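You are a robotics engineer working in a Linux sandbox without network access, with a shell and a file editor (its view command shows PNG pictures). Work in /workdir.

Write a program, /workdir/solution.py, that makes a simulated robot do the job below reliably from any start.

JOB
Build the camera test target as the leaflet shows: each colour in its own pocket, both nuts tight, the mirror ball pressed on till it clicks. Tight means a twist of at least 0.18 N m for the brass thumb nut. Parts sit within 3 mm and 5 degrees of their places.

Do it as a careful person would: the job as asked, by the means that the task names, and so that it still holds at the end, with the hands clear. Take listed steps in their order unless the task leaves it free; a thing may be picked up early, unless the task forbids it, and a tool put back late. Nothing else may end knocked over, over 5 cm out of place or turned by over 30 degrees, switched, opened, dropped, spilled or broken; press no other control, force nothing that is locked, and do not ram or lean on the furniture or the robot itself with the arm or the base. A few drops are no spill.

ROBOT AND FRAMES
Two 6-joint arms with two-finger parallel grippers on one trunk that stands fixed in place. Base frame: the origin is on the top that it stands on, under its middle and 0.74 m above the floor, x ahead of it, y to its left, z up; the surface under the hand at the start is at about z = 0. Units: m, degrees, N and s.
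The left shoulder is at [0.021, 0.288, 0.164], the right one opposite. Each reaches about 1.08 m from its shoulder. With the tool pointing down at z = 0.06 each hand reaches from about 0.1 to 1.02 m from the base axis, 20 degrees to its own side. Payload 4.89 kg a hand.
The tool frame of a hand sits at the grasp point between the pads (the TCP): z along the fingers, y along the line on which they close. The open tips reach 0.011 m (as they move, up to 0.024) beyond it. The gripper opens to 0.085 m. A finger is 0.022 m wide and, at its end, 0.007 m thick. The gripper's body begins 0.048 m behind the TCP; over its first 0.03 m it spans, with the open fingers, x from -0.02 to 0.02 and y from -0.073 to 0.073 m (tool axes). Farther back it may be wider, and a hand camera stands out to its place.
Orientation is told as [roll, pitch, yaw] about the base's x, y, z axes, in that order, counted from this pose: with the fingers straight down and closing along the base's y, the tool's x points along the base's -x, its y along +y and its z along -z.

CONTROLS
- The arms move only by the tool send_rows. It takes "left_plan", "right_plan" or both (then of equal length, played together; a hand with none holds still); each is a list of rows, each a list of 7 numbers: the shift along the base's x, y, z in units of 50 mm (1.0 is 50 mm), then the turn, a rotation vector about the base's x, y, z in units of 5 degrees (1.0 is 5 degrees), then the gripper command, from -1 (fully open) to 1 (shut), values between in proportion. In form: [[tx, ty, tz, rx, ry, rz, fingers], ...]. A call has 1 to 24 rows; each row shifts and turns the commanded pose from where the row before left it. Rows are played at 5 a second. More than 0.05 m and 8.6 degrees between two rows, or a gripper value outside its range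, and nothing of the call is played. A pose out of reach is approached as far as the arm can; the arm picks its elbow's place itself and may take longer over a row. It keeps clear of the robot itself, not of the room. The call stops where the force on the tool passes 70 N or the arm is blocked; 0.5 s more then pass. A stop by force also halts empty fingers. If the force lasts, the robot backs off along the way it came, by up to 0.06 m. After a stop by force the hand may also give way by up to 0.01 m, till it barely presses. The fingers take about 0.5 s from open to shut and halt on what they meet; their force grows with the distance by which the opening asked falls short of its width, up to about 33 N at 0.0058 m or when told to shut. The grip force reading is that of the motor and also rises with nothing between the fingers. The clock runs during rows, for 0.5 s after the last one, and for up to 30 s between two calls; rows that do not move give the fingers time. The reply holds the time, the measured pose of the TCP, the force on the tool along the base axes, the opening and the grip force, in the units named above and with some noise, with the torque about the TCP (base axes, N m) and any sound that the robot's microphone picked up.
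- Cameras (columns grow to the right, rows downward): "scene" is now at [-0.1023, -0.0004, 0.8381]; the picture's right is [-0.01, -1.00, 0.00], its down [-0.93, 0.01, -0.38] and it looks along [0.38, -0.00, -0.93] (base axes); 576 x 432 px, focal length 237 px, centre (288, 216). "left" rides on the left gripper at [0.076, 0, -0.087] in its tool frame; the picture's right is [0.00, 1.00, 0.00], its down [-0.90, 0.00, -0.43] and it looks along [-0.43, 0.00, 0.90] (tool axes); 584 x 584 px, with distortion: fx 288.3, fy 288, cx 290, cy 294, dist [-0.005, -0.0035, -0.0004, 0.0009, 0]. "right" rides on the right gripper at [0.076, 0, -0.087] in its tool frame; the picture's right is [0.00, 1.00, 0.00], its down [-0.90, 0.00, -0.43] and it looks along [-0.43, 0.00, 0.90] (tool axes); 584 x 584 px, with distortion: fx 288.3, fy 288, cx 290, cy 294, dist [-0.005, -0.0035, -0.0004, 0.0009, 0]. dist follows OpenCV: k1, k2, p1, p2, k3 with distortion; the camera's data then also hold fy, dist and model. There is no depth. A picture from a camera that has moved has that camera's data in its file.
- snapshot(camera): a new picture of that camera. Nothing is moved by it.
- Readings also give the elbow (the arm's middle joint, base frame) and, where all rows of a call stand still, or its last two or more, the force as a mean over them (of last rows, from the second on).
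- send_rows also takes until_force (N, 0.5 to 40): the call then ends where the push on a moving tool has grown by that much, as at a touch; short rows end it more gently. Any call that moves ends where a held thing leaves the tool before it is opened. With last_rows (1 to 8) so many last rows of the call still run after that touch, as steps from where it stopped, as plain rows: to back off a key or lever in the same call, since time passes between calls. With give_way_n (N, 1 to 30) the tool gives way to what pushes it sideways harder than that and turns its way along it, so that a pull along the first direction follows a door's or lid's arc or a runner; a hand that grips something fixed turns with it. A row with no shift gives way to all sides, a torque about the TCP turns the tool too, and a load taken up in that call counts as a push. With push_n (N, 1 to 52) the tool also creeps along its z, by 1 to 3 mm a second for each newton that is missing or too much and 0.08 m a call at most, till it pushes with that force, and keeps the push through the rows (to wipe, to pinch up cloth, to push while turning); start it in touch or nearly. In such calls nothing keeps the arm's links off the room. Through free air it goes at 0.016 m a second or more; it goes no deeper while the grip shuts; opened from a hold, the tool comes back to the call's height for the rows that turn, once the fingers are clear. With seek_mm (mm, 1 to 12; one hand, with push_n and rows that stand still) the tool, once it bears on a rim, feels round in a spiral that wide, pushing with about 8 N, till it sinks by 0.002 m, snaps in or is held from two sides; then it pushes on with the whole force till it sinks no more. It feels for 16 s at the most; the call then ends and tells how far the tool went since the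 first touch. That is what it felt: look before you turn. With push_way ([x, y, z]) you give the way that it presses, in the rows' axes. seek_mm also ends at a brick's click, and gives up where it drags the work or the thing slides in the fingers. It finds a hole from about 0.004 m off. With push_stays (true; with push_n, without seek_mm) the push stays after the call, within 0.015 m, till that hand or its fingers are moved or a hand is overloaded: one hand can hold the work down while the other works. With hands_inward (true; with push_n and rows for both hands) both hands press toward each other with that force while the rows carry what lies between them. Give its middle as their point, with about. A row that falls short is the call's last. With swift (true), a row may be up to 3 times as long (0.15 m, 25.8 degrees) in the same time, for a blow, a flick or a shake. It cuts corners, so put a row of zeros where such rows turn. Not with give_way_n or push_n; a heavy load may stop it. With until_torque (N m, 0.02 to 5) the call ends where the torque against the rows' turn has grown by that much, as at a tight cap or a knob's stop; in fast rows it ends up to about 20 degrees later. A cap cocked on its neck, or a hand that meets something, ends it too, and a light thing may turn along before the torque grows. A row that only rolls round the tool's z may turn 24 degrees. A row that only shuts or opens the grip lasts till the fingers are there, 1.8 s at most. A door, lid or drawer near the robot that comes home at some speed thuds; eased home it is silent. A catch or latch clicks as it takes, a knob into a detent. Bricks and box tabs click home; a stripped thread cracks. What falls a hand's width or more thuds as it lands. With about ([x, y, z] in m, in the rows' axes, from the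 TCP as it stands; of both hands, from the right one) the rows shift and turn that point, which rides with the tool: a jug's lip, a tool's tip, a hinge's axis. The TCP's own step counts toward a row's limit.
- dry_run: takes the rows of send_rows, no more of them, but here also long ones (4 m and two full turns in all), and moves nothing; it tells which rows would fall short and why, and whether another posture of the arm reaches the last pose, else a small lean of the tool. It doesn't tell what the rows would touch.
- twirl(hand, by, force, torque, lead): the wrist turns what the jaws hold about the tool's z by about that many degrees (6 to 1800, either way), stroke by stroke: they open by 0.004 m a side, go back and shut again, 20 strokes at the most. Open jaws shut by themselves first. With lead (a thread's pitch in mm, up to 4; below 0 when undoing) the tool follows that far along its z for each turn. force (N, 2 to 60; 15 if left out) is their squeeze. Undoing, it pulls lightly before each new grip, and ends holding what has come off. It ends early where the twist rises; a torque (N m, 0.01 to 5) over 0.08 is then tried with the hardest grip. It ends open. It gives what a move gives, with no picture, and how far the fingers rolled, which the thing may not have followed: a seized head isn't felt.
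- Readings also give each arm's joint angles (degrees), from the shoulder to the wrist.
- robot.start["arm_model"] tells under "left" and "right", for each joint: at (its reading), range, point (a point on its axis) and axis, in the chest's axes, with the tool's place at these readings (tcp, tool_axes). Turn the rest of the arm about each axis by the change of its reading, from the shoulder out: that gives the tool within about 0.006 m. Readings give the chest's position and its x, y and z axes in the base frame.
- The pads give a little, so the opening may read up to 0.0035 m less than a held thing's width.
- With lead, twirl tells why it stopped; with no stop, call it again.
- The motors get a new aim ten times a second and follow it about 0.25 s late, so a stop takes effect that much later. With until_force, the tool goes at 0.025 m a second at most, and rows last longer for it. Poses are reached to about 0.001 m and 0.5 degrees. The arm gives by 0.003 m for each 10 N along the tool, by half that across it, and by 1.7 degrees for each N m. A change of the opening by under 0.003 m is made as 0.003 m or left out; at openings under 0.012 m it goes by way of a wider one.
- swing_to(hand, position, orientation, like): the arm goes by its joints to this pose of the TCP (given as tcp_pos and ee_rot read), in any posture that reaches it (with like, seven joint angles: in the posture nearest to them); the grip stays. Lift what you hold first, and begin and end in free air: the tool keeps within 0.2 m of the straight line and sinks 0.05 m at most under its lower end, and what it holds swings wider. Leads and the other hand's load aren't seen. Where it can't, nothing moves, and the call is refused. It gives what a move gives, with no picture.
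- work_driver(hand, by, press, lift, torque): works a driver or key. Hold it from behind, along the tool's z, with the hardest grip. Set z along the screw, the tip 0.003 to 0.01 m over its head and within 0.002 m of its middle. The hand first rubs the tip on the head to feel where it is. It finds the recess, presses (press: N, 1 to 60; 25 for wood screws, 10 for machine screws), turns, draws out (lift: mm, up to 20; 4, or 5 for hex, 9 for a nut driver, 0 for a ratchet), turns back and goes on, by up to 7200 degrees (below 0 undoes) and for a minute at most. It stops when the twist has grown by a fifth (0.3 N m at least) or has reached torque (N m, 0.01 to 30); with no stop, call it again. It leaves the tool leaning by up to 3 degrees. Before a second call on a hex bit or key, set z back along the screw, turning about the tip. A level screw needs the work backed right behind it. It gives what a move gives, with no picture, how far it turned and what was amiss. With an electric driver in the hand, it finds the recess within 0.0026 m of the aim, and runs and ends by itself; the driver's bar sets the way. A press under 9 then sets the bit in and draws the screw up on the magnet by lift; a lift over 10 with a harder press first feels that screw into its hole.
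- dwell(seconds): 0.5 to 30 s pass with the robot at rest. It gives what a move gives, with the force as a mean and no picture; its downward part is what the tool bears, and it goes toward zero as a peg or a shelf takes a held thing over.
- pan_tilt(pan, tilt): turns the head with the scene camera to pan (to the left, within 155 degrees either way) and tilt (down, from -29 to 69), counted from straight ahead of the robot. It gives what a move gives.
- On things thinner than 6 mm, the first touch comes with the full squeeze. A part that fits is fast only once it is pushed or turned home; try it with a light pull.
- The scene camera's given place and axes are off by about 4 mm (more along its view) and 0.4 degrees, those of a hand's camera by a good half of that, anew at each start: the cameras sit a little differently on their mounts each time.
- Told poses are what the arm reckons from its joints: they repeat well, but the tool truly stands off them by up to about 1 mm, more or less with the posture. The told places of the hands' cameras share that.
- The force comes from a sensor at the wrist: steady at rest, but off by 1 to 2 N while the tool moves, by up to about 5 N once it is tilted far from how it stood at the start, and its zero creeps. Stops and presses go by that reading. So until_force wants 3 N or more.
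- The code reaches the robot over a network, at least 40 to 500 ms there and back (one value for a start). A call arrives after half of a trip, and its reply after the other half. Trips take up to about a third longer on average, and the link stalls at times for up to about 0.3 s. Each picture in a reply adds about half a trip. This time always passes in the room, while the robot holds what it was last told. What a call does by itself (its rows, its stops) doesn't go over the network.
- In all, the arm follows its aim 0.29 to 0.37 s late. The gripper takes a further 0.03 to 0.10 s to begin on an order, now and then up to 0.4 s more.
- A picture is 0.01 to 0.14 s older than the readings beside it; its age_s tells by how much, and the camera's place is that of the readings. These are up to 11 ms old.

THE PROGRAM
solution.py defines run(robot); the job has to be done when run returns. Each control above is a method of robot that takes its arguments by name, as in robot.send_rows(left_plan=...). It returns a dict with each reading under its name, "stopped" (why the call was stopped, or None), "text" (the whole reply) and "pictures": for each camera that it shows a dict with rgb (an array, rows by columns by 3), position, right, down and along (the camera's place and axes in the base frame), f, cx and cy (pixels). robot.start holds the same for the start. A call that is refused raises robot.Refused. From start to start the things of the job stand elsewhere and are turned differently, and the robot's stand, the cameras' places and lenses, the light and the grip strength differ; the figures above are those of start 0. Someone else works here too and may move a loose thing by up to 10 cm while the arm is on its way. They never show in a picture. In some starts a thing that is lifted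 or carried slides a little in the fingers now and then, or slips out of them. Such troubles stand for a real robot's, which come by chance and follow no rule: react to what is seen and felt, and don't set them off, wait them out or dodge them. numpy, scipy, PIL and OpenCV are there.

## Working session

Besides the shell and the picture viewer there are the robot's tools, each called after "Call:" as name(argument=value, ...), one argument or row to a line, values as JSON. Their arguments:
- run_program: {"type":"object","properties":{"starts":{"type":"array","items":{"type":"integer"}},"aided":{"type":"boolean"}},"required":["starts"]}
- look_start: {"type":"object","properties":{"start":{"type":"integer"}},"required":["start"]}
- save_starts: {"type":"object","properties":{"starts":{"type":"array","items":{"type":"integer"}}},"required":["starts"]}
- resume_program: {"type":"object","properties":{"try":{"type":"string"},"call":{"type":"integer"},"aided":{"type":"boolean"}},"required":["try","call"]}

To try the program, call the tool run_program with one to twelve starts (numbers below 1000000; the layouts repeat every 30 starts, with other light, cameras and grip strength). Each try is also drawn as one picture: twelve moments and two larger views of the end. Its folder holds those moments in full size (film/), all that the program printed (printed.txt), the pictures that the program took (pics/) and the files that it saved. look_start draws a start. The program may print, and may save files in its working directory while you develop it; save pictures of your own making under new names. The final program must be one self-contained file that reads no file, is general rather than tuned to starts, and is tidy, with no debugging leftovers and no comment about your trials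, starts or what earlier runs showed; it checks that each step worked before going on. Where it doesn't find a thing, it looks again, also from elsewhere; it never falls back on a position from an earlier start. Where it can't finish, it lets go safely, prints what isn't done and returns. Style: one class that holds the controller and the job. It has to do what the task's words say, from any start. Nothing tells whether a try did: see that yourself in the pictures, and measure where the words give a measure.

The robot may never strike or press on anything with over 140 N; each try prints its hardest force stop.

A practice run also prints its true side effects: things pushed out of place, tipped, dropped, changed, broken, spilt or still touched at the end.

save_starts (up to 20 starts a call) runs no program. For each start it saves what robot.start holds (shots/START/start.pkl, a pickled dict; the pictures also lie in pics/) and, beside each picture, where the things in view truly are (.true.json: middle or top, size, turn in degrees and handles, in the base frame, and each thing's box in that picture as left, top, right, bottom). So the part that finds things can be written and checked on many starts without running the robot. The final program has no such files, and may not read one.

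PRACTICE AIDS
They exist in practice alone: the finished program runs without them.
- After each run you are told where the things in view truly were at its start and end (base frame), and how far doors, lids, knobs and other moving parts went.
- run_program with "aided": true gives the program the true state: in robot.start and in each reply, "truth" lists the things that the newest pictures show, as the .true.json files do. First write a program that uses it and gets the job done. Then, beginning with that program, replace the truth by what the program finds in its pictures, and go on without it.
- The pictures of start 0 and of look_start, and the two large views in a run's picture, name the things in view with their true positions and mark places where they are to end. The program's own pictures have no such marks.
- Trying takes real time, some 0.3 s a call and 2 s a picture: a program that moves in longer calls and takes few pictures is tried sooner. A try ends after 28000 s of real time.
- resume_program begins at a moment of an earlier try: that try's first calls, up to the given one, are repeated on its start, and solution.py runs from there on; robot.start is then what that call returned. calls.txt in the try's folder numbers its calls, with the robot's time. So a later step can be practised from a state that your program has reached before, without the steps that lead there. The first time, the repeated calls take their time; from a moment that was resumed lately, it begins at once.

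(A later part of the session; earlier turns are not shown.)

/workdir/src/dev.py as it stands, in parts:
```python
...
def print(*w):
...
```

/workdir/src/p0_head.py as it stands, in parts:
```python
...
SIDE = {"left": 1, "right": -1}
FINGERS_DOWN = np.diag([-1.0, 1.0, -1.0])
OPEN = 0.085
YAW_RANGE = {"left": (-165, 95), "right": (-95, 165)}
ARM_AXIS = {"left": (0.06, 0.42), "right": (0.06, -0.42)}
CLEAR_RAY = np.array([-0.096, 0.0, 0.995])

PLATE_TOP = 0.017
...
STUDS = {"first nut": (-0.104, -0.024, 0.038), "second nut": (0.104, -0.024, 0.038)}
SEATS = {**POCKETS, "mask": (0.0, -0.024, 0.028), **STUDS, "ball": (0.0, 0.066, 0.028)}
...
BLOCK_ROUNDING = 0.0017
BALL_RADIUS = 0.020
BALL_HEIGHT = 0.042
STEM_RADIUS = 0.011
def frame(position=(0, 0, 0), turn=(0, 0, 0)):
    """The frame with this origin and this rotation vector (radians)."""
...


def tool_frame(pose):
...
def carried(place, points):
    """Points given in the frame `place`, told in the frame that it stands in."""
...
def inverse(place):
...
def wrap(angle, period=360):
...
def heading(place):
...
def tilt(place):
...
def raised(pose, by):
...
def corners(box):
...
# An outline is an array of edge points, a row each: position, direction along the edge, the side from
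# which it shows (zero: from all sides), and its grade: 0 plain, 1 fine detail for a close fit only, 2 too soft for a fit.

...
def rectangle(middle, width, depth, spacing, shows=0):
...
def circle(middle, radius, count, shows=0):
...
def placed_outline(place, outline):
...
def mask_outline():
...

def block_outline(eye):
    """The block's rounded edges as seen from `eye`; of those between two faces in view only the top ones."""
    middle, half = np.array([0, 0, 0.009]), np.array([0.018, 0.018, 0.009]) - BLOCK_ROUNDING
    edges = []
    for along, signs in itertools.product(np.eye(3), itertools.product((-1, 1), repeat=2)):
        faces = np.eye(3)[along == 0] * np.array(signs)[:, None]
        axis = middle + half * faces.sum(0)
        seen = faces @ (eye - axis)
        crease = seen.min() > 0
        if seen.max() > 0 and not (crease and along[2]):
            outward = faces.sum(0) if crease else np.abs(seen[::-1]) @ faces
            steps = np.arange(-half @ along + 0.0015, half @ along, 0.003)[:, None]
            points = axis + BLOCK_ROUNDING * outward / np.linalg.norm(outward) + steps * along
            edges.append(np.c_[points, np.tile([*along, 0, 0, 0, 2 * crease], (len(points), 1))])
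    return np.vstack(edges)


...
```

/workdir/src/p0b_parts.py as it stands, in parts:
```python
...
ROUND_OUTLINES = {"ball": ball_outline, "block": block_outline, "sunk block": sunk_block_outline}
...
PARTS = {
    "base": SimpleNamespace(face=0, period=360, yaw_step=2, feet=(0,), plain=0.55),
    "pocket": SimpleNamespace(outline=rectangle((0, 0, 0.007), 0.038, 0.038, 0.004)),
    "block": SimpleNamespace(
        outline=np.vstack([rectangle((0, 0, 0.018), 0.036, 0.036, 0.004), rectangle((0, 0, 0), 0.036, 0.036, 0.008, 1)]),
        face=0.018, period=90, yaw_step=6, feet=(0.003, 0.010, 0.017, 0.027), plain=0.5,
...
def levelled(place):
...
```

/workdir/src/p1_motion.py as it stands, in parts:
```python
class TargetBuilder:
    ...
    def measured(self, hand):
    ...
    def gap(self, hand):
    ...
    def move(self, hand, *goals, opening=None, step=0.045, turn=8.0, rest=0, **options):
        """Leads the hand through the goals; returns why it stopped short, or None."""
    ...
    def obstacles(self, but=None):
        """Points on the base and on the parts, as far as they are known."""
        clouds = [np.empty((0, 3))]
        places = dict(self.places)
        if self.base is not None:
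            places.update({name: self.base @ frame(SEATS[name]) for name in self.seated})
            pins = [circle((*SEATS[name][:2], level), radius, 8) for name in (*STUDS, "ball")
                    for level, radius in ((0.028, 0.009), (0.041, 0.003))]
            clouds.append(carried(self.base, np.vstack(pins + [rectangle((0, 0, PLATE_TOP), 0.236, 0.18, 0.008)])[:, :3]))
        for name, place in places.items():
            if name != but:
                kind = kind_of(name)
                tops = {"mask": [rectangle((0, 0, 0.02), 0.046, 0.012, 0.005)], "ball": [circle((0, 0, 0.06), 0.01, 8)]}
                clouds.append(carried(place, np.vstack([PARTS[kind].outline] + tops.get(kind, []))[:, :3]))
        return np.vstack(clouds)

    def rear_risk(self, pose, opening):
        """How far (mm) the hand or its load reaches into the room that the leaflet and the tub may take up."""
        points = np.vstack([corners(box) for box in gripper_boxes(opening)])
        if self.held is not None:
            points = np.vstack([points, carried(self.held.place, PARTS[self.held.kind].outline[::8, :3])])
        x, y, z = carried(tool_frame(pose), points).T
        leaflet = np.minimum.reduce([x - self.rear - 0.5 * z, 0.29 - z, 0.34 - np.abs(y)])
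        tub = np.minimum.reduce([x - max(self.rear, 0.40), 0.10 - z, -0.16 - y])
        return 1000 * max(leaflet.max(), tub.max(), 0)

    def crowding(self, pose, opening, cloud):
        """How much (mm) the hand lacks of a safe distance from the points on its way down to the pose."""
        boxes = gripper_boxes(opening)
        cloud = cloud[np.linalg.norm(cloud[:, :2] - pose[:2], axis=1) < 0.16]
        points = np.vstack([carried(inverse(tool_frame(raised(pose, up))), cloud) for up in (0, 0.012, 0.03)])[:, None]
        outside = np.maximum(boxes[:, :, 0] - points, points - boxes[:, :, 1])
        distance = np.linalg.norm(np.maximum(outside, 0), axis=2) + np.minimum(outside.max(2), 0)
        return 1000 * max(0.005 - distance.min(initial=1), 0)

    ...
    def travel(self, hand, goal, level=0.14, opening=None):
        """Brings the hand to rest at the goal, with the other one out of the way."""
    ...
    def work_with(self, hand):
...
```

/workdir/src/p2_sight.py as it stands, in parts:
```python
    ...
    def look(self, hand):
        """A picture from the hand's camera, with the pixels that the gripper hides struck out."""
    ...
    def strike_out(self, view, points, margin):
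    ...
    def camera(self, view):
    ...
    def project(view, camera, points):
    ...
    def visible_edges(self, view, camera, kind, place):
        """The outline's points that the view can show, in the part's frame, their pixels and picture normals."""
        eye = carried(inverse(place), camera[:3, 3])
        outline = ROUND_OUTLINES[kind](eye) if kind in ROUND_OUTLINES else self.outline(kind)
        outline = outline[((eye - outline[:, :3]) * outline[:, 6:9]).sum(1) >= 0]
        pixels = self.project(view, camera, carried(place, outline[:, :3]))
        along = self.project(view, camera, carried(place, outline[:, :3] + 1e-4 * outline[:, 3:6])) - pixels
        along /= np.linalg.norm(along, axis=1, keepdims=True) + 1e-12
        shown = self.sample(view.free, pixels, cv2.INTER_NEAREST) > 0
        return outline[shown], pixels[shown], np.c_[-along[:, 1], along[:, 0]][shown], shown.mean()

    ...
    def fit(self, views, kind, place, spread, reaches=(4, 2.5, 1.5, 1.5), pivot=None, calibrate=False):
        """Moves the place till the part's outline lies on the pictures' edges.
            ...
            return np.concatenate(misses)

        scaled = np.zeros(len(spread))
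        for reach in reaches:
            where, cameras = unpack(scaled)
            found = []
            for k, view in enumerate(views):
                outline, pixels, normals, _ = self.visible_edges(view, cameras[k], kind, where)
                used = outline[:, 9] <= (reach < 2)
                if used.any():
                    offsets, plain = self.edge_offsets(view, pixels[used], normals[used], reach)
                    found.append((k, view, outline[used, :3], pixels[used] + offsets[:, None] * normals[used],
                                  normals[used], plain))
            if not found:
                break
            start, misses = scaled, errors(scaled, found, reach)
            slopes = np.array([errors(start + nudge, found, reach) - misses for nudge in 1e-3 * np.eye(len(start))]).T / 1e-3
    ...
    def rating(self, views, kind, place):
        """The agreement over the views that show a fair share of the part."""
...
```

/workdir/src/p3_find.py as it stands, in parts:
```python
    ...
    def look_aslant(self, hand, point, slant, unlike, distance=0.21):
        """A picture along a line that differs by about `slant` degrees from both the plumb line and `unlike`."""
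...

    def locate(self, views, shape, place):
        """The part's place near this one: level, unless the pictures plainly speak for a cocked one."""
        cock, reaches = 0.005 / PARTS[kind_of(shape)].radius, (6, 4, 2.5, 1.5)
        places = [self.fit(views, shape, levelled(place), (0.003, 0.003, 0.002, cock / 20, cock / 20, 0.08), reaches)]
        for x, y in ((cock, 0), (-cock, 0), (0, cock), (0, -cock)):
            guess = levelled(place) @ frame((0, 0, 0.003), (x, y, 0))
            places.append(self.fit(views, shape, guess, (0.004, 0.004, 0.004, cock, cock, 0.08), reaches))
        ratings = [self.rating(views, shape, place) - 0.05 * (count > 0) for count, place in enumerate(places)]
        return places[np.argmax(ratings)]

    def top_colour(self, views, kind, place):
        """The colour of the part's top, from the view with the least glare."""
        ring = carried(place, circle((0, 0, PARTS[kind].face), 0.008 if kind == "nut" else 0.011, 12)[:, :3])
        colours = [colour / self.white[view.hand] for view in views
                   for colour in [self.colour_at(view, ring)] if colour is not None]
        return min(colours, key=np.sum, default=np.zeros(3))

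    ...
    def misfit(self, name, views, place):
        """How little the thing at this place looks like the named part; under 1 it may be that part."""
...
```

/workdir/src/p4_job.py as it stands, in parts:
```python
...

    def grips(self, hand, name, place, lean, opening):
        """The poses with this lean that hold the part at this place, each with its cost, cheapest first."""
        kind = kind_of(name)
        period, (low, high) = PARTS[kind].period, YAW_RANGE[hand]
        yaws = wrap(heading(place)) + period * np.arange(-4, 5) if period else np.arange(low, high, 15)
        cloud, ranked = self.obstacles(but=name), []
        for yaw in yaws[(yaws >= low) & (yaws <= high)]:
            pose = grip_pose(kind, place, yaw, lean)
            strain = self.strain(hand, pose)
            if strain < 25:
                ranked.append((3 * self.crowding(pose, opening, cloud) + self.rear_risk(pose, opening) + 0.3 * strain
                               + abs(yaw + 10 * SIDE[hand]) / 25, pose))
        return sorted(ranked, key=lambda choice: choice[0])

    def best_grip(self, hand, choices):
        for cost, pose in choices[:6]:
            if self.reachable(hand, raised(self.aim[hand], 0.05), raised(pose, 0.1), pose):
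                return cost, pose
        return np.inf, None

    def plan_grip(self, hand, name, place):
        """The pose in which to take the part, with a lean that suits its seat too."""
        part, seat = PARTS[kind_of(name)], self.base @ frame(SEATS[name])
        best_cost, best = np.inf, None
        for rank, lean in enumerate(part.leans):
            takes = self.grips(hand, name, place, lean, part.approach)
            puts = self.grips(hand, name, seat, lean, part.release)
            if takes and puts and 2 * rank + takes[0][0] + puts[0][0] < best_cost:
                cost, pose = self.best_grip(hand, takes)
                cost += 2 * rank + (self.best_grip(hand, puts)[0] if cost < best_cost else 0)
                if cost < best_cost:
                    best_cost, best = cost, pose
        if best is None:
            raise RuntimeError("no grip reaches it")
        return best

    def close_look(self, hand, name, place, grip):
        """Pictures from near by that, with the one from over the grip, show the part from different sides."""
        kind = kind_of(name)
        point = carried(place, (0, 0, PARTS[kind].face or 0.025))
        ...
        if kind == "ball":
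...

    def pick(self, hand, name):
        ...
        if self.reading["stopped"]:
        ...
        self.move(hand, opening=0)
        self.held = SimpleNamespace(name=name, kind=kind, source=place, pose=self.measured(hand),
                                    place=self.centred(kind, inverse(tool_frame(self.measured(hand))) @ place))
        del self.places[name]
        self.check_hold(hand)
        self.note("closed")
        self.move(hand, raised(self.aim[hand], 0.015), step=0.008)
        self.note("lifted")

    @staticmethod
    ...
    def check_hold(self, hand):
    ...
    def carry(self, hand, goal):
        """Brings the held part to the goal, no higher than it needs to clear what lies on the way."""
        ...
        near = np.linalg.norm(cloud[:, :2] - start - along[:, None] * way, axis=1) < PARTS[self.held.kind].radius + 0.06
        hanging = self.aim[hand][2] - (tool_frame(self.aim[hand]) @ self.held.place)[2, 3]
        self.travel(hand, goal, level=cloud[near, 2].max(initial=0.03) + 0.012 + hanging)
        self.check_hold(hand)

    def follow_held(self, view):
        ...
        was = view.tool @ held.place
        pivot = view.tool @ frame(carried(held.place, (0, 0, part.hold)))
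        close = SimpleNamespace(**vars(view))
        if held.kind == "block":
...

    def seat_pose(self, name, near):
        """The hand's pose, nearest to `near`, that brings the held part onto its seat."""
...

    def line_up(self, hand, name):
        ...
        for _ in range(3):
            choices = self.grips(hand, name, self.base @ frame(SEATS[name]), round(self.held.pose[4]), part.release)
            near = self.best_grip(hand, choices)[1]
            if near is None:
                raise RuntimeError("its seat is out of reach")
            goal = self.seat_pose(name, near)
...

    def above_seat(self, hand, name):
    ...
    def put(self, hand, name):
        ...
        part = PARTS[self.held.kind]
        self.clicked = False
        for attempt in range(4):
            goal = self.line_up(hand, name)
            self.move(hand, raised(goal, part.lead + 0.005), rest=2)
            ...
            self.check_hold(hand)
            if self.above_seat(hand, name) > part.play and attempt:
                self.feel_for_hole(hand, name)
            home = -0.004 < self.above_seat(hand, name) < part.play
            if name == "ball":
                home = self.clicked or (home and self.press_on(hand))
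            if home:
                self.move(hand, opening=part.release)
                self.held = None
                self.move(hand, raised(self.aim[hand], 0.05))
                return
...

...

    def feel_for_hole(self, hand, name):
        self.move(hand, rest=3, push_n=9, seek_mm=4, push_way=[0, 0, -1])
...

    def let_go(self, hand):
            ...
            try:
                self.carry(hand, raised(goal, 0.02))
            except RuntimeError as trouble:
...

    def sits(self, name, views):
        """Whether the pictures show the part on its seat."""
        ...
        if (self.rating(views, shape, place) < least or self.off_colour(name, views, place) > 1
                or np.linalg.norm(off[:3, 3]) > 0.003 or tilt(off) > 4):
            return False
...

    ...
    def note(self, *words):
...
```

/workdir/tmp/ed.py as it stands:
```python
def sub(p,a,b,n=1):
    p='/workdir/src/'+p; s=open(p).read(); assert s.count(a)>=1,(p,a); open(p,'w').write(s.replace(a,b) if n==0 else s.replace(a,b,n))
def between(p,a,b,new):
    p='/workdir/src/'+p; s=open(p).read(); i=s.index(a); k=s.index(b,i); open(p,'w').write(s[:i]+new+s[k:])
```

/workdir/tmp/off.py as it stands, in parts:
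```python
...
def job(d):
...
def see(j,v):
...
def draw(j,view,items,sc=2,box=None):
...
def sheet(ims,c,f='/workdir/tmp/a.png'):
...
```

View /workdir/tmp/a.png

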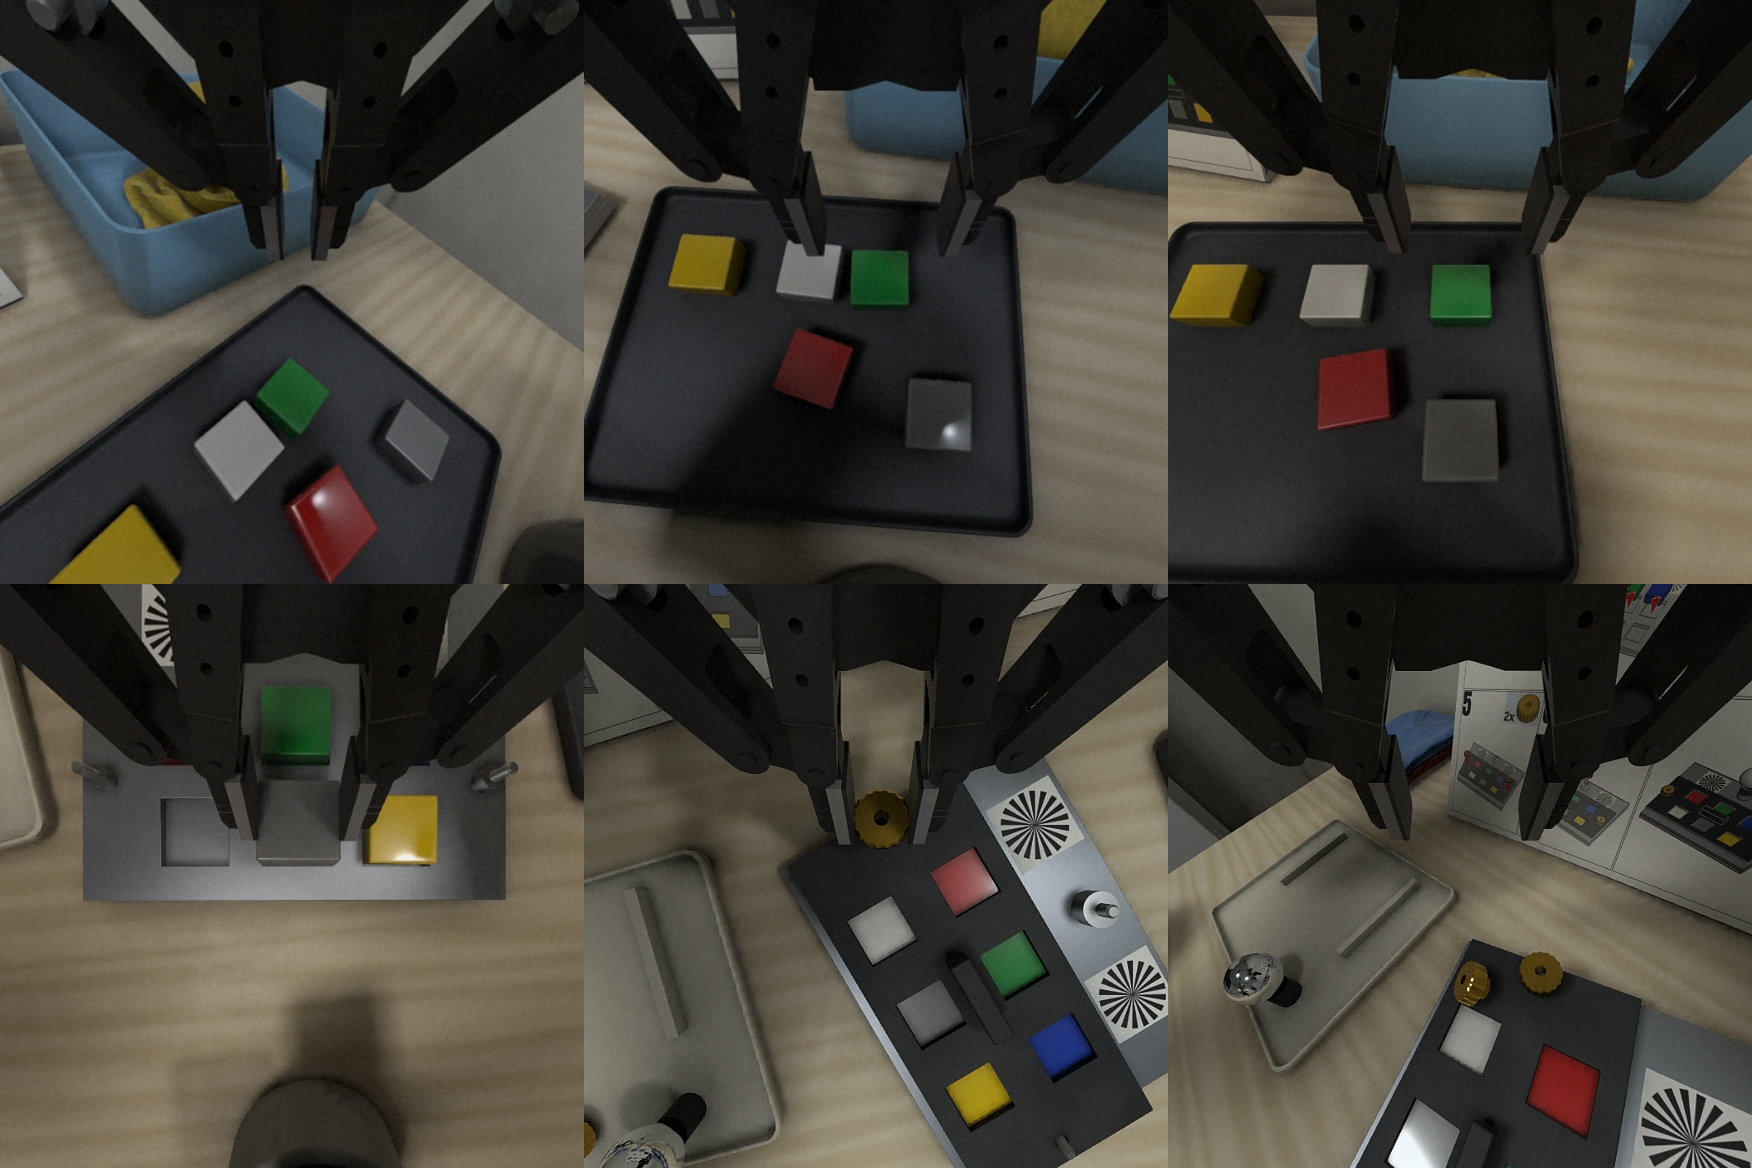

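```bash
cd /workdir
cat >> tmp/off.py <<'E'
def at(j,k):
    v=j.V[k]; vars(j).update(pickle.loads(pickle.dumps(v['state']))); return see(j,v)
E
cat > tmp/t5.py <<'E'
exec(open('/workdir/tmp/off.py').read())
j=job('runs/016_start2'); at(j,29); n='green block'; p=j.places[n]; print(j.rear,j.base[:3,3],heading(j.base))
for lean in PARTS['block'].leans:
    t=j.grips('right',n,p,lean,.05); u=j.grips('right',n,j.base@frame(SEATS[n]),lean,.043); cl=j.obstacles(n)
    print(lean,[(round(c),round(q[5]),round(j.crowding(q,.05,cl),1),round(j.rear_risk(q,.05))) for c,q in t],[(round(c),round(q[5])) for c,q in u])
j=job('runs/016_start1'); vs=[at(j,48),at(j,49)]; p=j.places['grey block']
for v in (vs[:1],vs):
  for x,y in ((0,0),(.2,0),(-.2,0),(0,.2),(0,-.2)):
    c=.2 if x or y else .01
    q=j.fit(v,'block',levelled(p)@frame((0,0,.003*(c>.1)),(x,y,0)),(.004,.004,.004,c,c,.08),(6,4,2.5,1.5)); print(q[:3,3]*1e3,round(tilt(q),1),round(j.rating(v,'block',q),2))
sheet([draw(j,v,[('block',j.locate(vs,'block',p))],4,200) for v in vs],2)
E
python3 tmp/t5.py
```

```text
0.386315682735037 [ 0.23 -0.06  0.  ] 167.1328058706455
0 [] [(1, -13), (3, 77)]
10 [(5, 9, np.float64(1.8), 0), (11, 99, 0, 0), (11, -81, 0, 0)] [(1, -13), (3, 77)]
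20 [(5, 9, np.float64(1.7), 0), (7, 99, 0, 0), (7, -81, 0, 0)] [(1, -13), (3, 77)]
28 [(3, 9, np.float64(1.1), 0), (4, 99, 0, 0), (4, -81, 0, 0)] [(1, -13), (3, 77)]
35 [(4, 99, 0, 0), (4, -81, 0, 0), (8, 9, np.float64(0.5), 6)] [(1, -13), (3, 77)]
-15 [(9, -81, 0, 0), (9, 99, 0, 0)] [(1, -13), (3, 77)]
-25 [(4, -81, 0, 0), (5, 99, 0, 0)] [(1, -13), (3, 77)]
[ 271.   -390.2     3.24] 0.0 0.65
[ 266.16 -389.84    1.52] 31.9 0.45
[ 270.56 -393.79    5.55] 19.9 0.31
[ 270.   -391.75    2.34] 5.5 0.46
[ 271.85 -395.12    0.73] 33.7 0.56
[ 271.87 -390.74    2.03] 0.1 0.53
[ 272.81 -389.33    3.6 ] 8.7 0.63
[ 272.76 -392.67    1.82] 9.8 0.53
[ 272.78 -389.36    3.22] 8.3 0.66
[ 271.42 -389.72    3.11] 4.4 0.58
```

View /workdir/tmp/a.png

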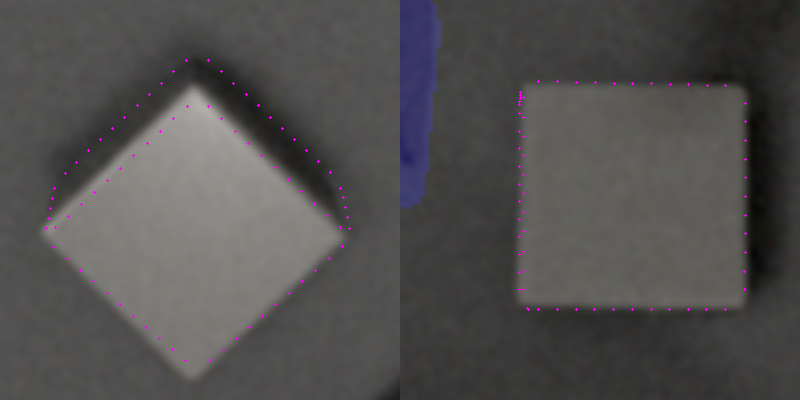

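```bash
cd /workdir && cat > tmp/t6.py <<'E'
exec(open('/workdir/tmp/off.py').read())
j=job('runs/016_start3'); ims=[]
for k in (76,77,78,79,92,95,99,102):
    v=at(j,k); ts=[t for t in j.V[k]['truth'] if 'nut' in t['name'] and t['tilt']>20]
    if not ts: continue
    print(k,ts[0]); c=j.project(v,j.camera(v),np.array(ts[0]['centre'])).astype(int); c=np.clip(c,35,584-35)
    im=cv2.imread(f'runs/016_start3/v{k:02d}.png'); im=((im/255)**.6*255).astype(np.uint8)
    ims.append(cv2.resize(im[c[1]-35:c[1]+35,c[0]-35:c[0]+35],None,fx=5,fy=5,interpolation=cv2.INTER_CUBIC)[::-1,::-1])
sheet(ims,4)
E
python3 tmp/t6.py
```

```text
76 {'name': 'brass thumb nut', 'centre': [0.373, 0.028, 0.043], 'size': [0.026, 0.026, 0.016], 'yaw': -86.0, 'tilt': 57, 'foot_top_z': [0.025, 0.062]}
77 {'name': 'brass thumb nut', 'centre': [0.373, 0.028, 0.043], 'size': [0.026, 0.026, 0.016], 'yaw': -86.0, 'tilt': 57, 'foot_top_z': [0.025, 0.062]}
78 {'name': 'brass thumb nut', 'centre': [0.373, 0.028, 0.043], 'size': [0.026, 0.026, 0.016], 'yaw': -86.0, 'tilt': 57, 'foot_top_z': [0.025, 0.062]}
79 {'name': 'brass thumb nut', 'centre': [0.373, 0.028, 0.043], 'size': [0.026, 0.026, 0.016], 'yaw': -86.0, 'tilt': 57, 'foot_top_z': [0.025, 0.062]}
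92 {'name': 'brass thumb nut', 'centre': [0.345, 0.051, 0.042], 'size': [0.026, 0.026, 0.016], 'yaw': -93.0, 'tilt': 47, 'foot_top_z': [0.024, 0.06]}
95 {'name': 'brass thumb nut', 'centre': [0.345, 0.051, 0.042], 'size': [0.026, 0.026, 0.016], 'yaw': -93.0, 'tilt': 47, 'foot_top_z': [0.024, 0.06]}
99 {'name': 'brass thumb nut', 'centre': [0.345, 0.051, 0.042], 'size': [0.026, 0.026, 0.016], 'yaw': -93.0, 'tilt': 47, 'foot_top_z': [0.024, 0.06]}
102 {'name': 'brass thumb nut', 'centre': [0.345, 0.051, 0.042], 'size': [0.026, 0.026, 0.016], 'yaw': -93.0, 'tilt': 47, 'foot_top_z': [0.024, 0.06]}
```

View /workdir/tmp/a.png

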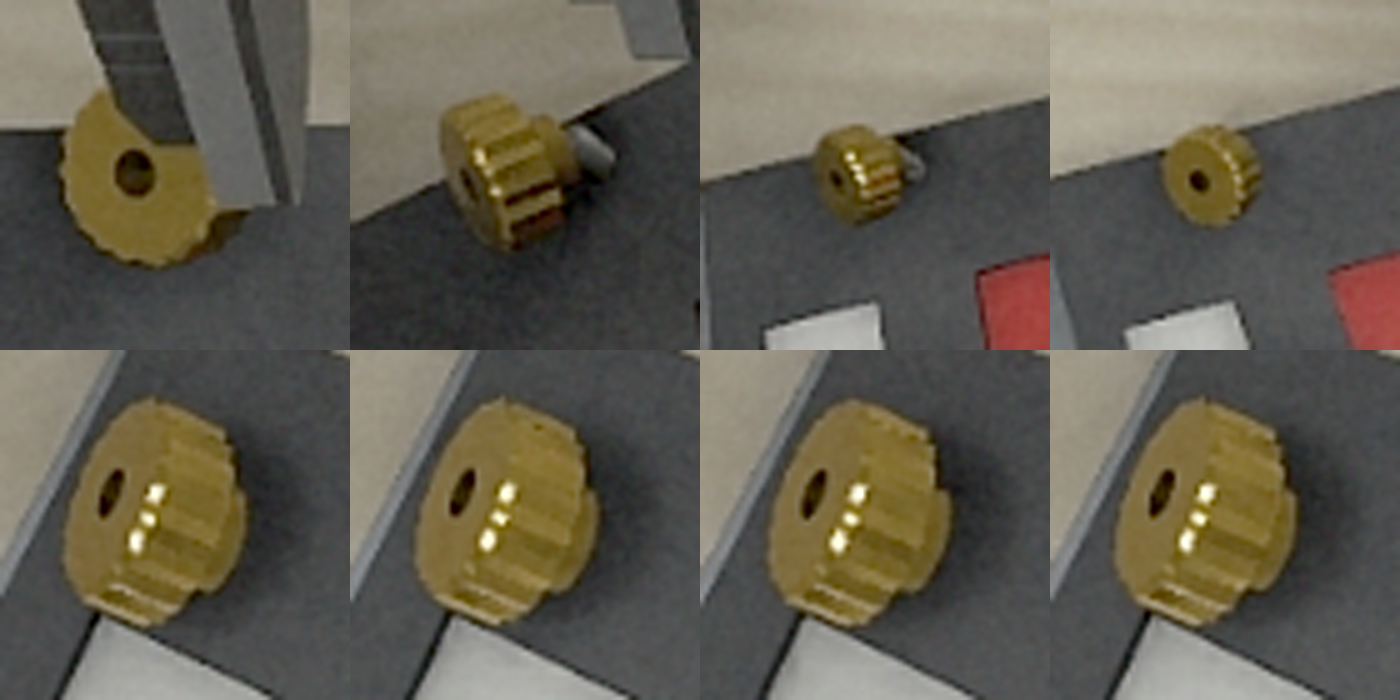

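```bash
cd /workdir && cp -r src tmp/src_016 && python3 - <<'E'
exec(open('/workdir/tmp/ed.py').read())
sub('p0_head.py',"# which it shows (zero: from all sides), and its grade: 0 plain, 1 fine detail for a close fit only, 2 too soft for a fit.","# which it shows (zero: from all sides), and 1 for fine detail that only a close fit may use.")
s=open('src/p0_head.py').read(); s=s[:s.index('def block_outline(eye):')]
s+='''def block_outline(eye, creases=True):
    """The block's rounded edges as seen from `eye`; creases are those between two faces in view."""
    middle, half = np.array([0, 0, 0.009]), np.array([0.018, 0.018, 0.009]) - BLOCK_ROUNDING
    edges = []
    for along, signs in itertools.product(np.eye(3), itertools.product((-1, 1), repeat=2)):
        faces = np.eye(3)[along == 0] * np.array(signs)[:, None]
        axis = middle + half * faces.sum(0)
        seen = faces @ (eye - axis)
        crease = seen.min() > 0
        if seen.max() > 0 and (not crease or (creases and not along[2])):
            outward = faces.sum(0) if crease else np.abs(seen[::-1]) @ faces
            steps = np.arange(-half @ along + 0.0015, half @ along, 0.003)[:, None]
            points = axis + BLOCK_ROUNDING * outward / np.linalg.norm(outward) + steps * along
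            edges.append(np.c_[points, np.tile([*along, 0, 0, 0, 0], (len(points), 1))])
    return np.vstack(edges)


def sunk_block_outline(eye):
    outline = block_outline(eye)
    return outline[outline[:, 2] > 0.012]


def cylinder_outline(eye, radius, low, high, rims):
    """The flanks of an upright cylinder as seen from `eye`, and its rims at the given levels."""
    edges = [circle((0, 0, level), radius, int(3000 * radius), (eye[2] > level) != (level == high)) for level in rims]
    for side in (-1, 1):
        angle = np.arctan2(eye[1], eye[0]) + side * np.arccos(min(radius / np.hypot(*eye[:2]), 1))
        edges.append([[radius * np.cos(angle), radius * np.sin(angle), level, 0, 0, 1, 0, 0, 0, 0]
                      for level in np.arange(low + 0.0015, high - 0.001, 0.0015)])
    return np.vstack(edges)


def nut_outline(eye):
    """The knurled head, the hole and as much of the boss as the head leaves free, as seen from `eye`."""
    boss = cylinder_outline(eye, 0.007, 0, 0.006, (0,))
    if eye[2] > 0.006:
        crossing = boss[:, :2] + (eye[:2] - boss[:, :2]) * (0.006 - boss[:, 2:3]) / (eye[2] - boss[:, 2:3])
        boss = boss[np.linalg.norm(crossing, axis=1) > NUT_RADIUS + 0.001]
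    hole = circle((0, 0, 0.016 * (eye[2] > 0.008)), 0.0032, 14)
    return np.vstack([cylinder_outline(eye, NUT_RADIUS, 0.0063, 0.0157, (0.0063, 0.0157)), hole, boss])


def ball_outline(eye):
    """The sphere's outline as seen from `eye`, and as much of the stem's as the sphere leaves free."""
    toward = eye - [0, 0, BALL_HEIGHT]
    facing = frame((0, 0, BALL_HEIGHT), Rotation.align_vectors([toward], [[0, 0, 1]])[0].as_rotvec())
    ratio = BALL_RADIUS / np.linalg.norm(toward)
    sphere = circle((0, 0, BALL_RADIUS * ratio), BALL_RADIUS * np.sqrt(1 - ratio ** 2), 48)
    stem = cylinder_outline(eye, STEM_RADIUS, 0, 0.023, (0,))
    rays = (eye - stem[:, :3]) / np.linalg.norm(eye - stem[:, :3], axis=1, keepdims=True)
    free = np.linalg.norm(np.cross(toward, rays), axis=1) > BALL_RADIUS + 0.0015
    return np.vstack([placed_outline(facing, sphere), stem[free]])


def lattice(width, depth, levels, spacing):
    xs, ys = (np.linspace(-length / 2, length / 2, int(length / spacing) + 2) for length in (width, depth))
    return corners([xs, ys, levels])


def rings(*sections):
    """Points on circles about the z axis, each given by its level and radius."""
    return np.vstack([circle((0, 0, level), radius, 4 + int(700 * radius))[:, :3] for level, radius in sections])


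OUTLINES = {"ball": ball_outline, "nut": nut_outline, "block": block_outline, "sunk block": sunk_block_outline,
            "held block": lambda eye: block_outline(eye, creases=False)}

'''
s=s.replace("BALL_RADIUS = 0.020","NUT_RADIUS = 0.0123\nBALL_RADIUS = 0.020").replace("CLEAR_RAY =","LEAN_RANGE = (-35, 62)\nCLEAR_RAY =")
open('src/p0_head.py','w').write(s)
open('src/p0b_parts.py','w').write('''# outline: edges that are searched for, those at the height `face` first; period: turn after which it looks the same;
# feet: heights at which it may stand; plain: the least rating of a real one; body: points all over it;
# middle: its centre's height; rests: tilts in which it can lie; radius: its reach round its axis;
# width, approach, release: openings; hold: where the tool's axis crosses its own; floor: the fingertips' height
# over its foot; leans: the tool's leans about the closing line, best first;
# lead: how far above its seat it first meets the base; play: how far above its seat it counts as home.
PARTS = {
    "base": SimpleNamespace(face=0, period=360, yaw_step=2, feet=(0,), plain=0.55),
    "pocket": SimpleNamespace(outline=rectangle((0, 0, 0.007), 0.038, 0.038, 0.004)),
    "block": SimpleNamespace(
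        outline=rectangle((0, 0, 0.018), 0.0355, 0.0355, 0.004),
        face=0.018, period=90, yaw_step=6, feet=(0.003, 0.010, 0.017, 0.027), plain=0.5,
        body=lattice(0.036, 0.036, (0, 0.009, 0.018), 0.008), middle=0.009, rests=(30, 90), radius=0.026,
        width=0.036, approach=0.050, release=0.043, hold=0.015, floor=0.009, leans=(0, 10, 20, 28, 35, -15, -28),
        lead=0.007, play=0.002),
    "mask": SimpleNamespace(
        outline=mask_outline(), face=0.004, period=180, yaw_step=2, feet=(0.002, 0.013, 0.026, 0.036), plain=0.55,
        body=np.vstack([lattice(0.232, 0.112, (0, 0.004), 0.014), lattice(0.046, 0.012, (0.012, 0.02), 0.007)]),
        middle=0.002, rests=(10,), radius=0.13,
        width=0.012, approach=0.030, release=0.026, hold=0.013, floor=0.007, leans=(0, 10, -10, 20, -20, 30, -30),
        lead=0.013, play=0.003),
    "nut": SimpleNamespace(
        outline=np.vstack([circle((0, 0, 0.016), NUT_RADIUS, 32), circle((0, 0, 0.016), 0.0032, 12)]),
        face=0.016, period=0, yaw_step=1, feet=(-0.002, 0.004, 0.010, 0.017, 0.024, 0.032, 0.038), plain=0.45,
        body=rings((0, 0.007), (0.006, 0.0128), (0.016, 0.0128), (0.016, 0.005)),
        middle=0.010, rests=(47, 90, 180), radius=0.013,
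        width=0.025, approach=0.040, release=0.034, hold=0.011, floor=0.004, leans=(25, 30, 35, 15, 0, -15, -28),
        lead=0.003, play=0.0015),
    "ball": SimpleNamespace(
        outline=circle((0, 0, BALL_HEIGHT), BALL_RADIUS, 48),
        face=0, period=0, yaw_step=1, feet=(-0.02, -0.012, -0.004, 0.004, 0.012, 0.020, 0.028), plain=0.27,
        body=rings((0, 0.011), (0.012, 0.011), (0.026, 0.012), (0.034, 0.0183), (0.042, 0.02), (0.05, 0.0183),
                   (0.058, 0.012), (0.062, 0.003)),
        middle=BALL_HEIGHT, rests=(55, 77, 100), radius=0.02,
        width=0.039, approach=0.060, release=0.055, hold=BALL_HEIGHT, floor=0.026, leans=(-10, -16, 0, -22, -28, -34),
        lead=0.009, play=0.005),
}


def kind_of(name):
    return name.split()[-1]


def facing(place, yaw, period):
    """The same place, told with the one of its like sides in front that is nearest to `yaw`."""
    turn = yaw - heading(place)
    return place @ frame(turn=(0, 0, np.radians(turn - wrap(turn, period) if period else turn)))


def levelled(place):
    return frame(place[:3, 3], (0, 0, np.radians(heading(place))))


def toppled(place):
    return tilt(place) > 25


def closing_yaw(kind, place):
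    """A yaw at which the jaws meet the part square, and the turn after which they do so again (0: any)."""
    if toppled(place) and tilt(place) < 160 and kind != "mask":
        if kind == "block":
            side = place[:3, np.abs(place[2, :2]).argmin()]
            return np.degrees(np.arctan2(-side[0], side[1])), 180
        return np.degrees(np.arctan2(place[1, 2], place[0, 2])), 180
    return heading(place), PARTS[kind].period


def upright_lean(held):
    """The lean in which the hand holds the part upright that has this place in the tool frame."""
    return wrap(180 - np.degrees(np.arctan2(held[0, 2], held[2, 2])))


def pose_of(tool, near):
    """The hand's pose for a tool frame, its angles unwound to lie nearest to those of the pose `near`."""
    angles = Rotation.from_matrix(tool[:3, :3] @ FINGERS_DOWN).as_euler("xyz", degrees=True)
    return np.r_[tool[:3, 3], near[3:] + wrap(angles - near[3:])]


def angle_between(first, second):
    return np.degrees(np.arctan2(np.linalg.norm(np.cross(first, second)), np.dot(first, second)))


def fingertip_reach(opening):
    return np.interp(opening, [0.03, 0.05, 0.07, OPEN], [0.024, 0.0214, 0.0165, 0.011])


def grip_depth(room, lean):
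    """How far the fingertips may pass a point that has so much room under it."""
    return (room - 0.009 * abs(np.sin(np.radians(lean)))) / np.cos(np.radians(lean))


def grip_pose(kind, place, yaw, lean):
    """The pose in which to take a part at this place, so as to hold it upright with about this lean."""
    part = PARTS[kind]
    hold = carried(place, (0, 0, part.hold))
    depth = grip_depth(part.hold - part.floor, lean)
    if toppled(place):
        ahead = place[:2, 2] @ [np.cos(np.radians(yaw)), np.sin(np.radians(yaw))]
        pitch = np.degrees(np.arctan2(ahead, place[2, 2]))
        lean = np.clip(lean + pitch, *LEAN_RANGE) if tilt(place) < 135 else -20
        depth = min(depth, grip_depth(hold[2] - carried(place, part.body)[:, 2].min() - 0.0022, lean))
    axis = tool_frame([0, 0, 0, 0, lean, yaw])[:3, 2]
    return np.r_[hold + (depth - fingertip_reach(part.width)) * axis, 0, lean, yaw]


''')
sub('p2_sight.py','ROUND_OUTLINES[kind](eye) if kind in ROUND_OUTLINES','OUTLINES[kind](eye) if kind in OUTLINES')
sub('p2_sight.py',"used = outline[:, 9] <= (reach < 2)","used = (outline[:, 9] == 0) | (reach < 2)")
between('p1_motion.py','            pins = [circle(','    def rear_risk','''            pins = [rings((0.027, 0.011 if name == "ball" else 0.006), (0.034, 0.003), (0.041, 0.003)) + [*SEATS[name][:2], 0]
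                    for name in (*STUDS, "ball")]
            clouds.append(carried(self.base, np.vstack(pins + [lattice(0.236, 0.18, (PLATE_TOP,), 0.014)])))
        clouds += [carried(place, PARTS[kind_of(name)].body) for name, place in places.items() if name != but]
        return np.vstack(clouds)

''')
sub('p1_motion.py',"PARTS[self.held.kind].outline[::8, :3]","PARTS[self.held.kind].body[::5]")
sub('p1_motion.py','''        cloud = cloud[np.linalg.norm(cloud[:, :2] - pose[:2], axis=1) < 0.16]
        points = np.vstack([carried(inverse(tool_frame(raised(pose, up))), cloud) for up in (0, 0.012, 0.03)])[:, None]
''','''        points = np.vstack([carried(inverse(tool_frame(raised(pose, up))), cloud) for up in (0, 0.012, 0.03)])
        points = points[(points[:, 2] < 0.03) & (np.abs(points[:, :2]).max(1) < 0.11), None]
''')
sub('p1_motion.py','''        self.clicked = False
''','''        self.clicked = False
        self.spoilt = []
''')
between('p3_find.py','    def locate(','    def top_colour','''    def locate(self, views, shape, place):
        """The part's place near this one: level, unless it is toppled or the pictures plainly show it cocked."""
        part, reaches = PARTS[kind_of(shape)], (6, 4, 2.5, 1.5)
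        cock = 0.005 / part.radius
        if tilt(place) > 5:
            pivot = frame(carried(place, (0, 0, part.middle)))
            return self.fit(views, shape, place, (0.003, 0.003, 0.002, cock / 4, cock / 4, 0.08), reaches, pivot)
        places = [self.fit(views, shape, levelled(place), (0.003, 0.003, 0.002, cock / 20, cock / 20, 0.08), reaches)]
        for x, y in ((cock, 0), (-cock, 0), (0, cock), (0, -cock)):
            guess = levelled(place) @ frame((0, 0, 0.003), (x, y, 0))
            places.append(self.fit(views, shape, guess, (0.004, 0.004, 0.004, cock, cock, 0.08), reaches))
        ratings = [self.rating(views, shape, place) - 0.08 * (count > 0) for count, place in enumerate(places)]
        return places[np.argmax(ratings)]

''')
between('p4_job.py','    def grips(','    def best_grip','''    def grips(self, hand, name, place, lean, opening):
        """The poses that take the part at this place for that lean, each with its cost, cheapest first."""
        kind, (low, high) = kind_of(name), YAW_RANGE[hand]
        square, period = closing_yaw(kind, place)
        yaws = wrap(square) + period * np.arange(-4, 5) if period else np.arange(low, high, 15)
        cloud, ranked = self.obstacles(but=name), []
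        for yaw in yaws[(yaws >= low) & (yaws <= high)]:
            pose = grip_pose(kind, place, yaw, lean)
            strain = self.strain(hand, pose)
            if strain < 25:
                short = abs(wrap(upright_lean(inverse(tool_frame(pose)) @ place) - lean)) * toppled(place)
                spoilt = sum(np.abs((pose - other) / [0.02, 0.02, 0.02, 90, 90, 20]).max() < 1 for other in self.spoilt)
                ranked.append((5 * self.crowding(pose, opening, cloud) + self.rear_risk(pose, opening) + 0.3 * strain
                               + abs(yaw + 10 * SIDE[hand]) / 25 + short / 2 + 10 * spoilt, pose))
        return sorted(ranked, key=lambda choice: choice[0])

''')
between('p4_job.py','    def plan_grip(','    def close_look','''    def plan_grip(self, hand, name, place):
        """The pose in which to take the part, and the lean that it is chosen for, which suits the seat too."""
        part, seat = PARTS[kind_of(name)], self.base @ frame(SEATS[name])
        best_cost, best = np.inf, None
        for rank, lean in enumerate(part.leans):
            takes = self.grips(hand, name, place, lean, part.approach)
            puts = self.grips(hand, name, seat, lean, part.release)
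            if takes and puts and 2 * rank + takes[0][0] + puts[0][0] < best_cost:
                cost, pose = self.best_grip(hand, takes)
                cost += 2 * rank + (self.best_grip(hand, puts)[0] if cost < best_cost else 0)
                if cost < best_cost:
                    best_cost, best = cost, (pose, lean)
        if best is None:
            raise RuntimeError("it is out of reach")
        return best

''')
between('p4_job.py','    def close_look(','        self.held = SimpleNamespace(name','''    def close_look(self, hand, name, place, hover):
        """Pictures from near by that, with the one from the hover, show the part from different sides."""
        kind = kind_of(name)
        point = carried(place, (0, 0, PARTS[kind].face or 0.025))
        last_ray = point - carried(tool_frame(hover), self.mount[hand][:3, 3])
        if kind == "ball":
            first = self.look_aslant(hand, point, 45, last_ray)
            return [first, self.look_aslant(hand, point, 45, point - first.told[:3, 3])]
        return [self.look_aslant(hand, point, 25, last_ray, 0.24 if kind == "mask" else 0.2)]

    def pick(self, hand, name):
        kind = kind_of(name)
        part = PARTS[kind]
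        self.work_with(hand)
        place = self.places[name]
        grip, lean = self.plan_grip(hand, name, place)
        rise = 0.048 if kind == "ball" else 0.035
        views = self.close_look(hand, name, place, raised(grip, rise))
        place = self.locate(views, kind, place)
        if self.rating(views, kind, place) < 0.9 * part.plain:
            raise RuntimeError("it isn't where it was")
        self.travel(hand, raised(grip_pose(kind, place, grip[5], lean), rise), opening=part.approach)
        views.append(self.look(hand))
        place = self.locate(views, kind, place)
        if self.rating(views[-1:], kind, place) < 0.8 * part.plain or self.misfit(name, views, place) > 1:
            raise RuntimeError("it isn't where it was")
        square, period = closing_yaw(kind, place)
        grip = grip_pose(kind, place, grip[5] + (wrap(square - grip[5], period) if period else 0), lean)
        self.spoilt.append(grip)
        self.move(hand, raised(grip, rise - 0.008))
        self.move(hand, grip, until_force=5)
        if self.measured(hand)[2] > grip[2] + 0.004:
            raise RuntimeError("the fingers met something")
        if self.reading["stopped"]:
            self.move(hand, raised(self.aim[hand], 0.002))
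        self.move(hand, opening=0)
''')
sub('p4_job.py','''        self.note("lifted")
''','''        self.check_hold(hand)
        self.spoilt.pop()
        self.note("lifted")
''')
between('p4_job.py','        close = SimpleNamespace(**vars(view))','    def seat_pose','''        shape, close = held.kind, SimpleNamespace(**vars(view))
        if held.kind == "block":
            shape, close.free = "held block", np.ones_like(view.free)
        drop, pitch = {"nut": (0.0003, 0.02), "ball": (0.003, 0.1)}.get(held.kind, (0.003, 0.05))
        place = self.fit([close], shape, was, (0.0005, 0.0006, drop / 6, 0.003, pitch / 4, 0.003), (2.5, 1.5, 1.5), pivot)
        rating = self.rating([close], shape, place)
        for x, z in ((0, 0), (0.003, 0), (-0.003, 0), (0.007, 0), (-0.007, 0), (0, -1.5 * drop)):
            guess = pivot @ frame((x, 0, z)) @ inverse(pivot) @ was
            slid = self.fit([close], shape, guess, (0.003, 0.0006, drop, 0.005, pitch, 0.005), (8, 5, 3, 2, 1.5), pivot)
            if self.rating([close], shape, slid) > rating + 0.04:
                place, rating = slid, self.rating([close], shape, slid) - 0.04
        if rating < 0.7 * part.plain:
            raise RuntimeError("it lies askew in the fingers")
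        held.place = inverse(view.tool) @ place
        self.strike_out(view, carried(place, part.body), 4)

''')
sub('p4_job.py','''        pivot = view.tool @ frame(carried(held.place, (0, 0, part.hold)))
''','''        pivot = was @ frame((0, 0, part.hold))
''')
sub('p4_job.py','''            choices = self.grips(hand, name, self.base @ frame(SEATS[name]), round(self.held.pose[4]), part.release)
            near = self.best_grip(hand, choices)[1]
            if near is None:
''','''            lean = upright_lean(self.held.place)
            choices = self.grips(hand, name, self.base @ frame(SEATS[name]), lean, part.release)
            near = self.best_grip(hand, choices)[1] if -40 < lean < 40 else None
            if near is None:
''')
between('p4_job.py','            if self.above_seat(hand, name) > part.play and attempt:','            if name == "ball":\n                home','''            home = -0.004 < self.above_seat(hand, name) < part.play
            if self.held.kind == "nut":
                home = self.feel_for_hole(hand) and abs(self.above_seat(hand, name)) < 0.007
            elif attempt and not home:
                self.feel_for_hole(hand)
                home = -0.004 < self.above_seat(hand, name) < part.play
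''')
between('p4_job.py','    def feel_for_hole','    def sits','''    def feel_for_hole(self, hand):
        """Slides the held part about on the rim that it bears on; whether it found its way in."""
        stopped = self.move(hand, rest=3, push_n=9, seek_mm=4, push_way=[0, 0, -1])
        self.aim[hand] = self.measured(hand)
        return "held from two sides" in (stopped or "")

    def set_down(self, hand):
        """Sets the held part down where it first lay, as upright as the hand can hold it."""
        held, part = self.held, PARTS[self.held.kind]
        home, lean = levelled(self.homes[held.name]), upright_lean(held.place)
        lean = np.clip(lean, *LEAN_RANGE)
        goal = self.best_grip(hand, self.grips(hand, held.name, home, lean, part.release))[1]
        if goal is None:
            goal = held.pose.copy()
            home = held.source
        else:
            goal[:2] += home[:2, 3] - carried(tool_frame(goal) @ held.place, (0, 0, part.hold))[:2]
        lowest = carried(tool_frame(goal) @ held.place, part.body)[:, 2].min()
        goal = raised(goal, home[2, 3] * (goal is not held.pose and not toppled(home)) - lowest
                      + toppled(home) * carried(home, part.body)[:, 2].min())
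        self.carry(hand, raised(goal, 0.02))
        self.move(hand, raised(goal, -0.012), until_force=4)

    def let_go(self, hand):
        """Frees the hand and lifts it clear."""
        if self.held is not None and self.gap(hand) > 0.006:
            try:
                self.set_down(hand)
            except RuntimeError as trouble:
                print(f"{self.held.name}: {trouble}")
                if self.gap(hand) > 0.006:
                    self.move(hand, raised(self.aim[hand], -self.aim[hand][2]), until_force=4)
        self.held = None
        self.move(hand, opening=max(self.opening[hand], min(self.gap(hand) + 0.012, OPEN), 0.04))
        self.move(hand, raised(self.aim[hand], np.clip(0.13 - self.aim[hand][2], 0, 0.1)))

''')
between('p4_job.py','        home, lean = levelled(self.homes','        self.carry(hand, raised(goal, 0.02))','''        home = levelled(self.homes[held.name])
        lean = np.clip(upright_lean(held.place), *LEAN_RANGE)
        goal, level = self.best_grip(hand, self.grips(hand, held.name, home, lean, part.release))[1], home[2, 3]
        if goal is None:
            goal, level = held.pose, carried(held.source, part.body)[:, 2].min()
        else:
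            goal[:2] += home[:2, 3] - carried(tool_frame(goal) @ held.place, (0, 0, part.hold))[:2]
        goal = raised(goal, level - carried(tool_frame(goal) @ held.place, part.body)[:, 2].min())
''')
sub('p4_job.py','''        hanging = self.aim[hand][2] - (tool_frame(self.aim[hand]) @ self.held.place)[2, 3]
''','''        hanging = max(pose[2] - carried(tool_frame(pose) @ self.held.place, PARTS[self.held.kind].body)[:, 2].min()
                      for pose in (self.aim[hand], (self.aim[hand] + goal) / 2, goal))
''')
sub('p4_job.py',"tilt(off) > 4:","tilt(off) > (3 if kind == \"mask\" else 7):") if "tilt(off) > 4:" in open('src/p4_job.py').read() else sub('p4_job.py',"tilt(off) > 4):","tilt(off) > (2 if kind == \"mask\" else 7)):")
E
python3 src/build.py && sed -i 's/^    v=j.V\[k\]; vars(j)/    v=j.V[k]; vars(j)/' tmp/off.py && python3 tmp/t5.py; grep -n "tilt(off)" src/p4_job.py
```

```text
0.386315682735037 [ 0.23 -0.06  0.  ] 167.1328058706455
0 [] [(11, -13), (13, 77)]
10 [(11, 99, 0, 0), (11, -81, 0, 0), (40, 9, np.float64(7.9), 0)] [(11, -13), (14, 77)]
20 [(7, 99, 0, 0), (7, -81, 0, 0), (40, 9, np.float64(7.9), 0)] [(11, -13), (14, 77)]
28 [(4, -81, 0, 0), (4, 99, np.float64(0.1), 0), (37, 9, np.float64(7.5), 0)] [(12, -13), (15, 77)]
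35 [(4, -81, 0, 0), (9, 99, np.float64(1.1), 0), (44, 9, np.float64(7.5), 6)] [(14, -13), (15, 77)]
-15 [(9, -81, 0, 0), (9, 99, 0, 0)] [(7, 77), (11, -13)]
-28 [(4, 99, 0, 0), (4, -81, np.float64(0.1), 0)] [(4, 77), (12, -13)]
[ 270.75 -390.41    2.7 ] 0.2 0.65
[ 271.43 -390.03    3.43] 2.5 0.68
[ 271.22 -390.41    2.91] 2.3 0.67
[ 271.24 -390.23    3.17] 2.0 0.67
[ 271.45 -390.08    3.37] 2.7 0.67
[ 270.89 -390.64    2.65] 0.2 0.6
[ 273.05 -390.45    2.92] 6.9 0.69
[ 272.08 -392.22    3.61] 6.2 0.62
[ 271.86 -390.3     3.7 ] 3.1 0.64
[ 272.96 -390.32    2.97] 6.7 0.68
235:                or np.linalg.norm(off[:3, 3]) > 0.003 or tilt(off) > (2 if kind == "mask" else 7)):
```

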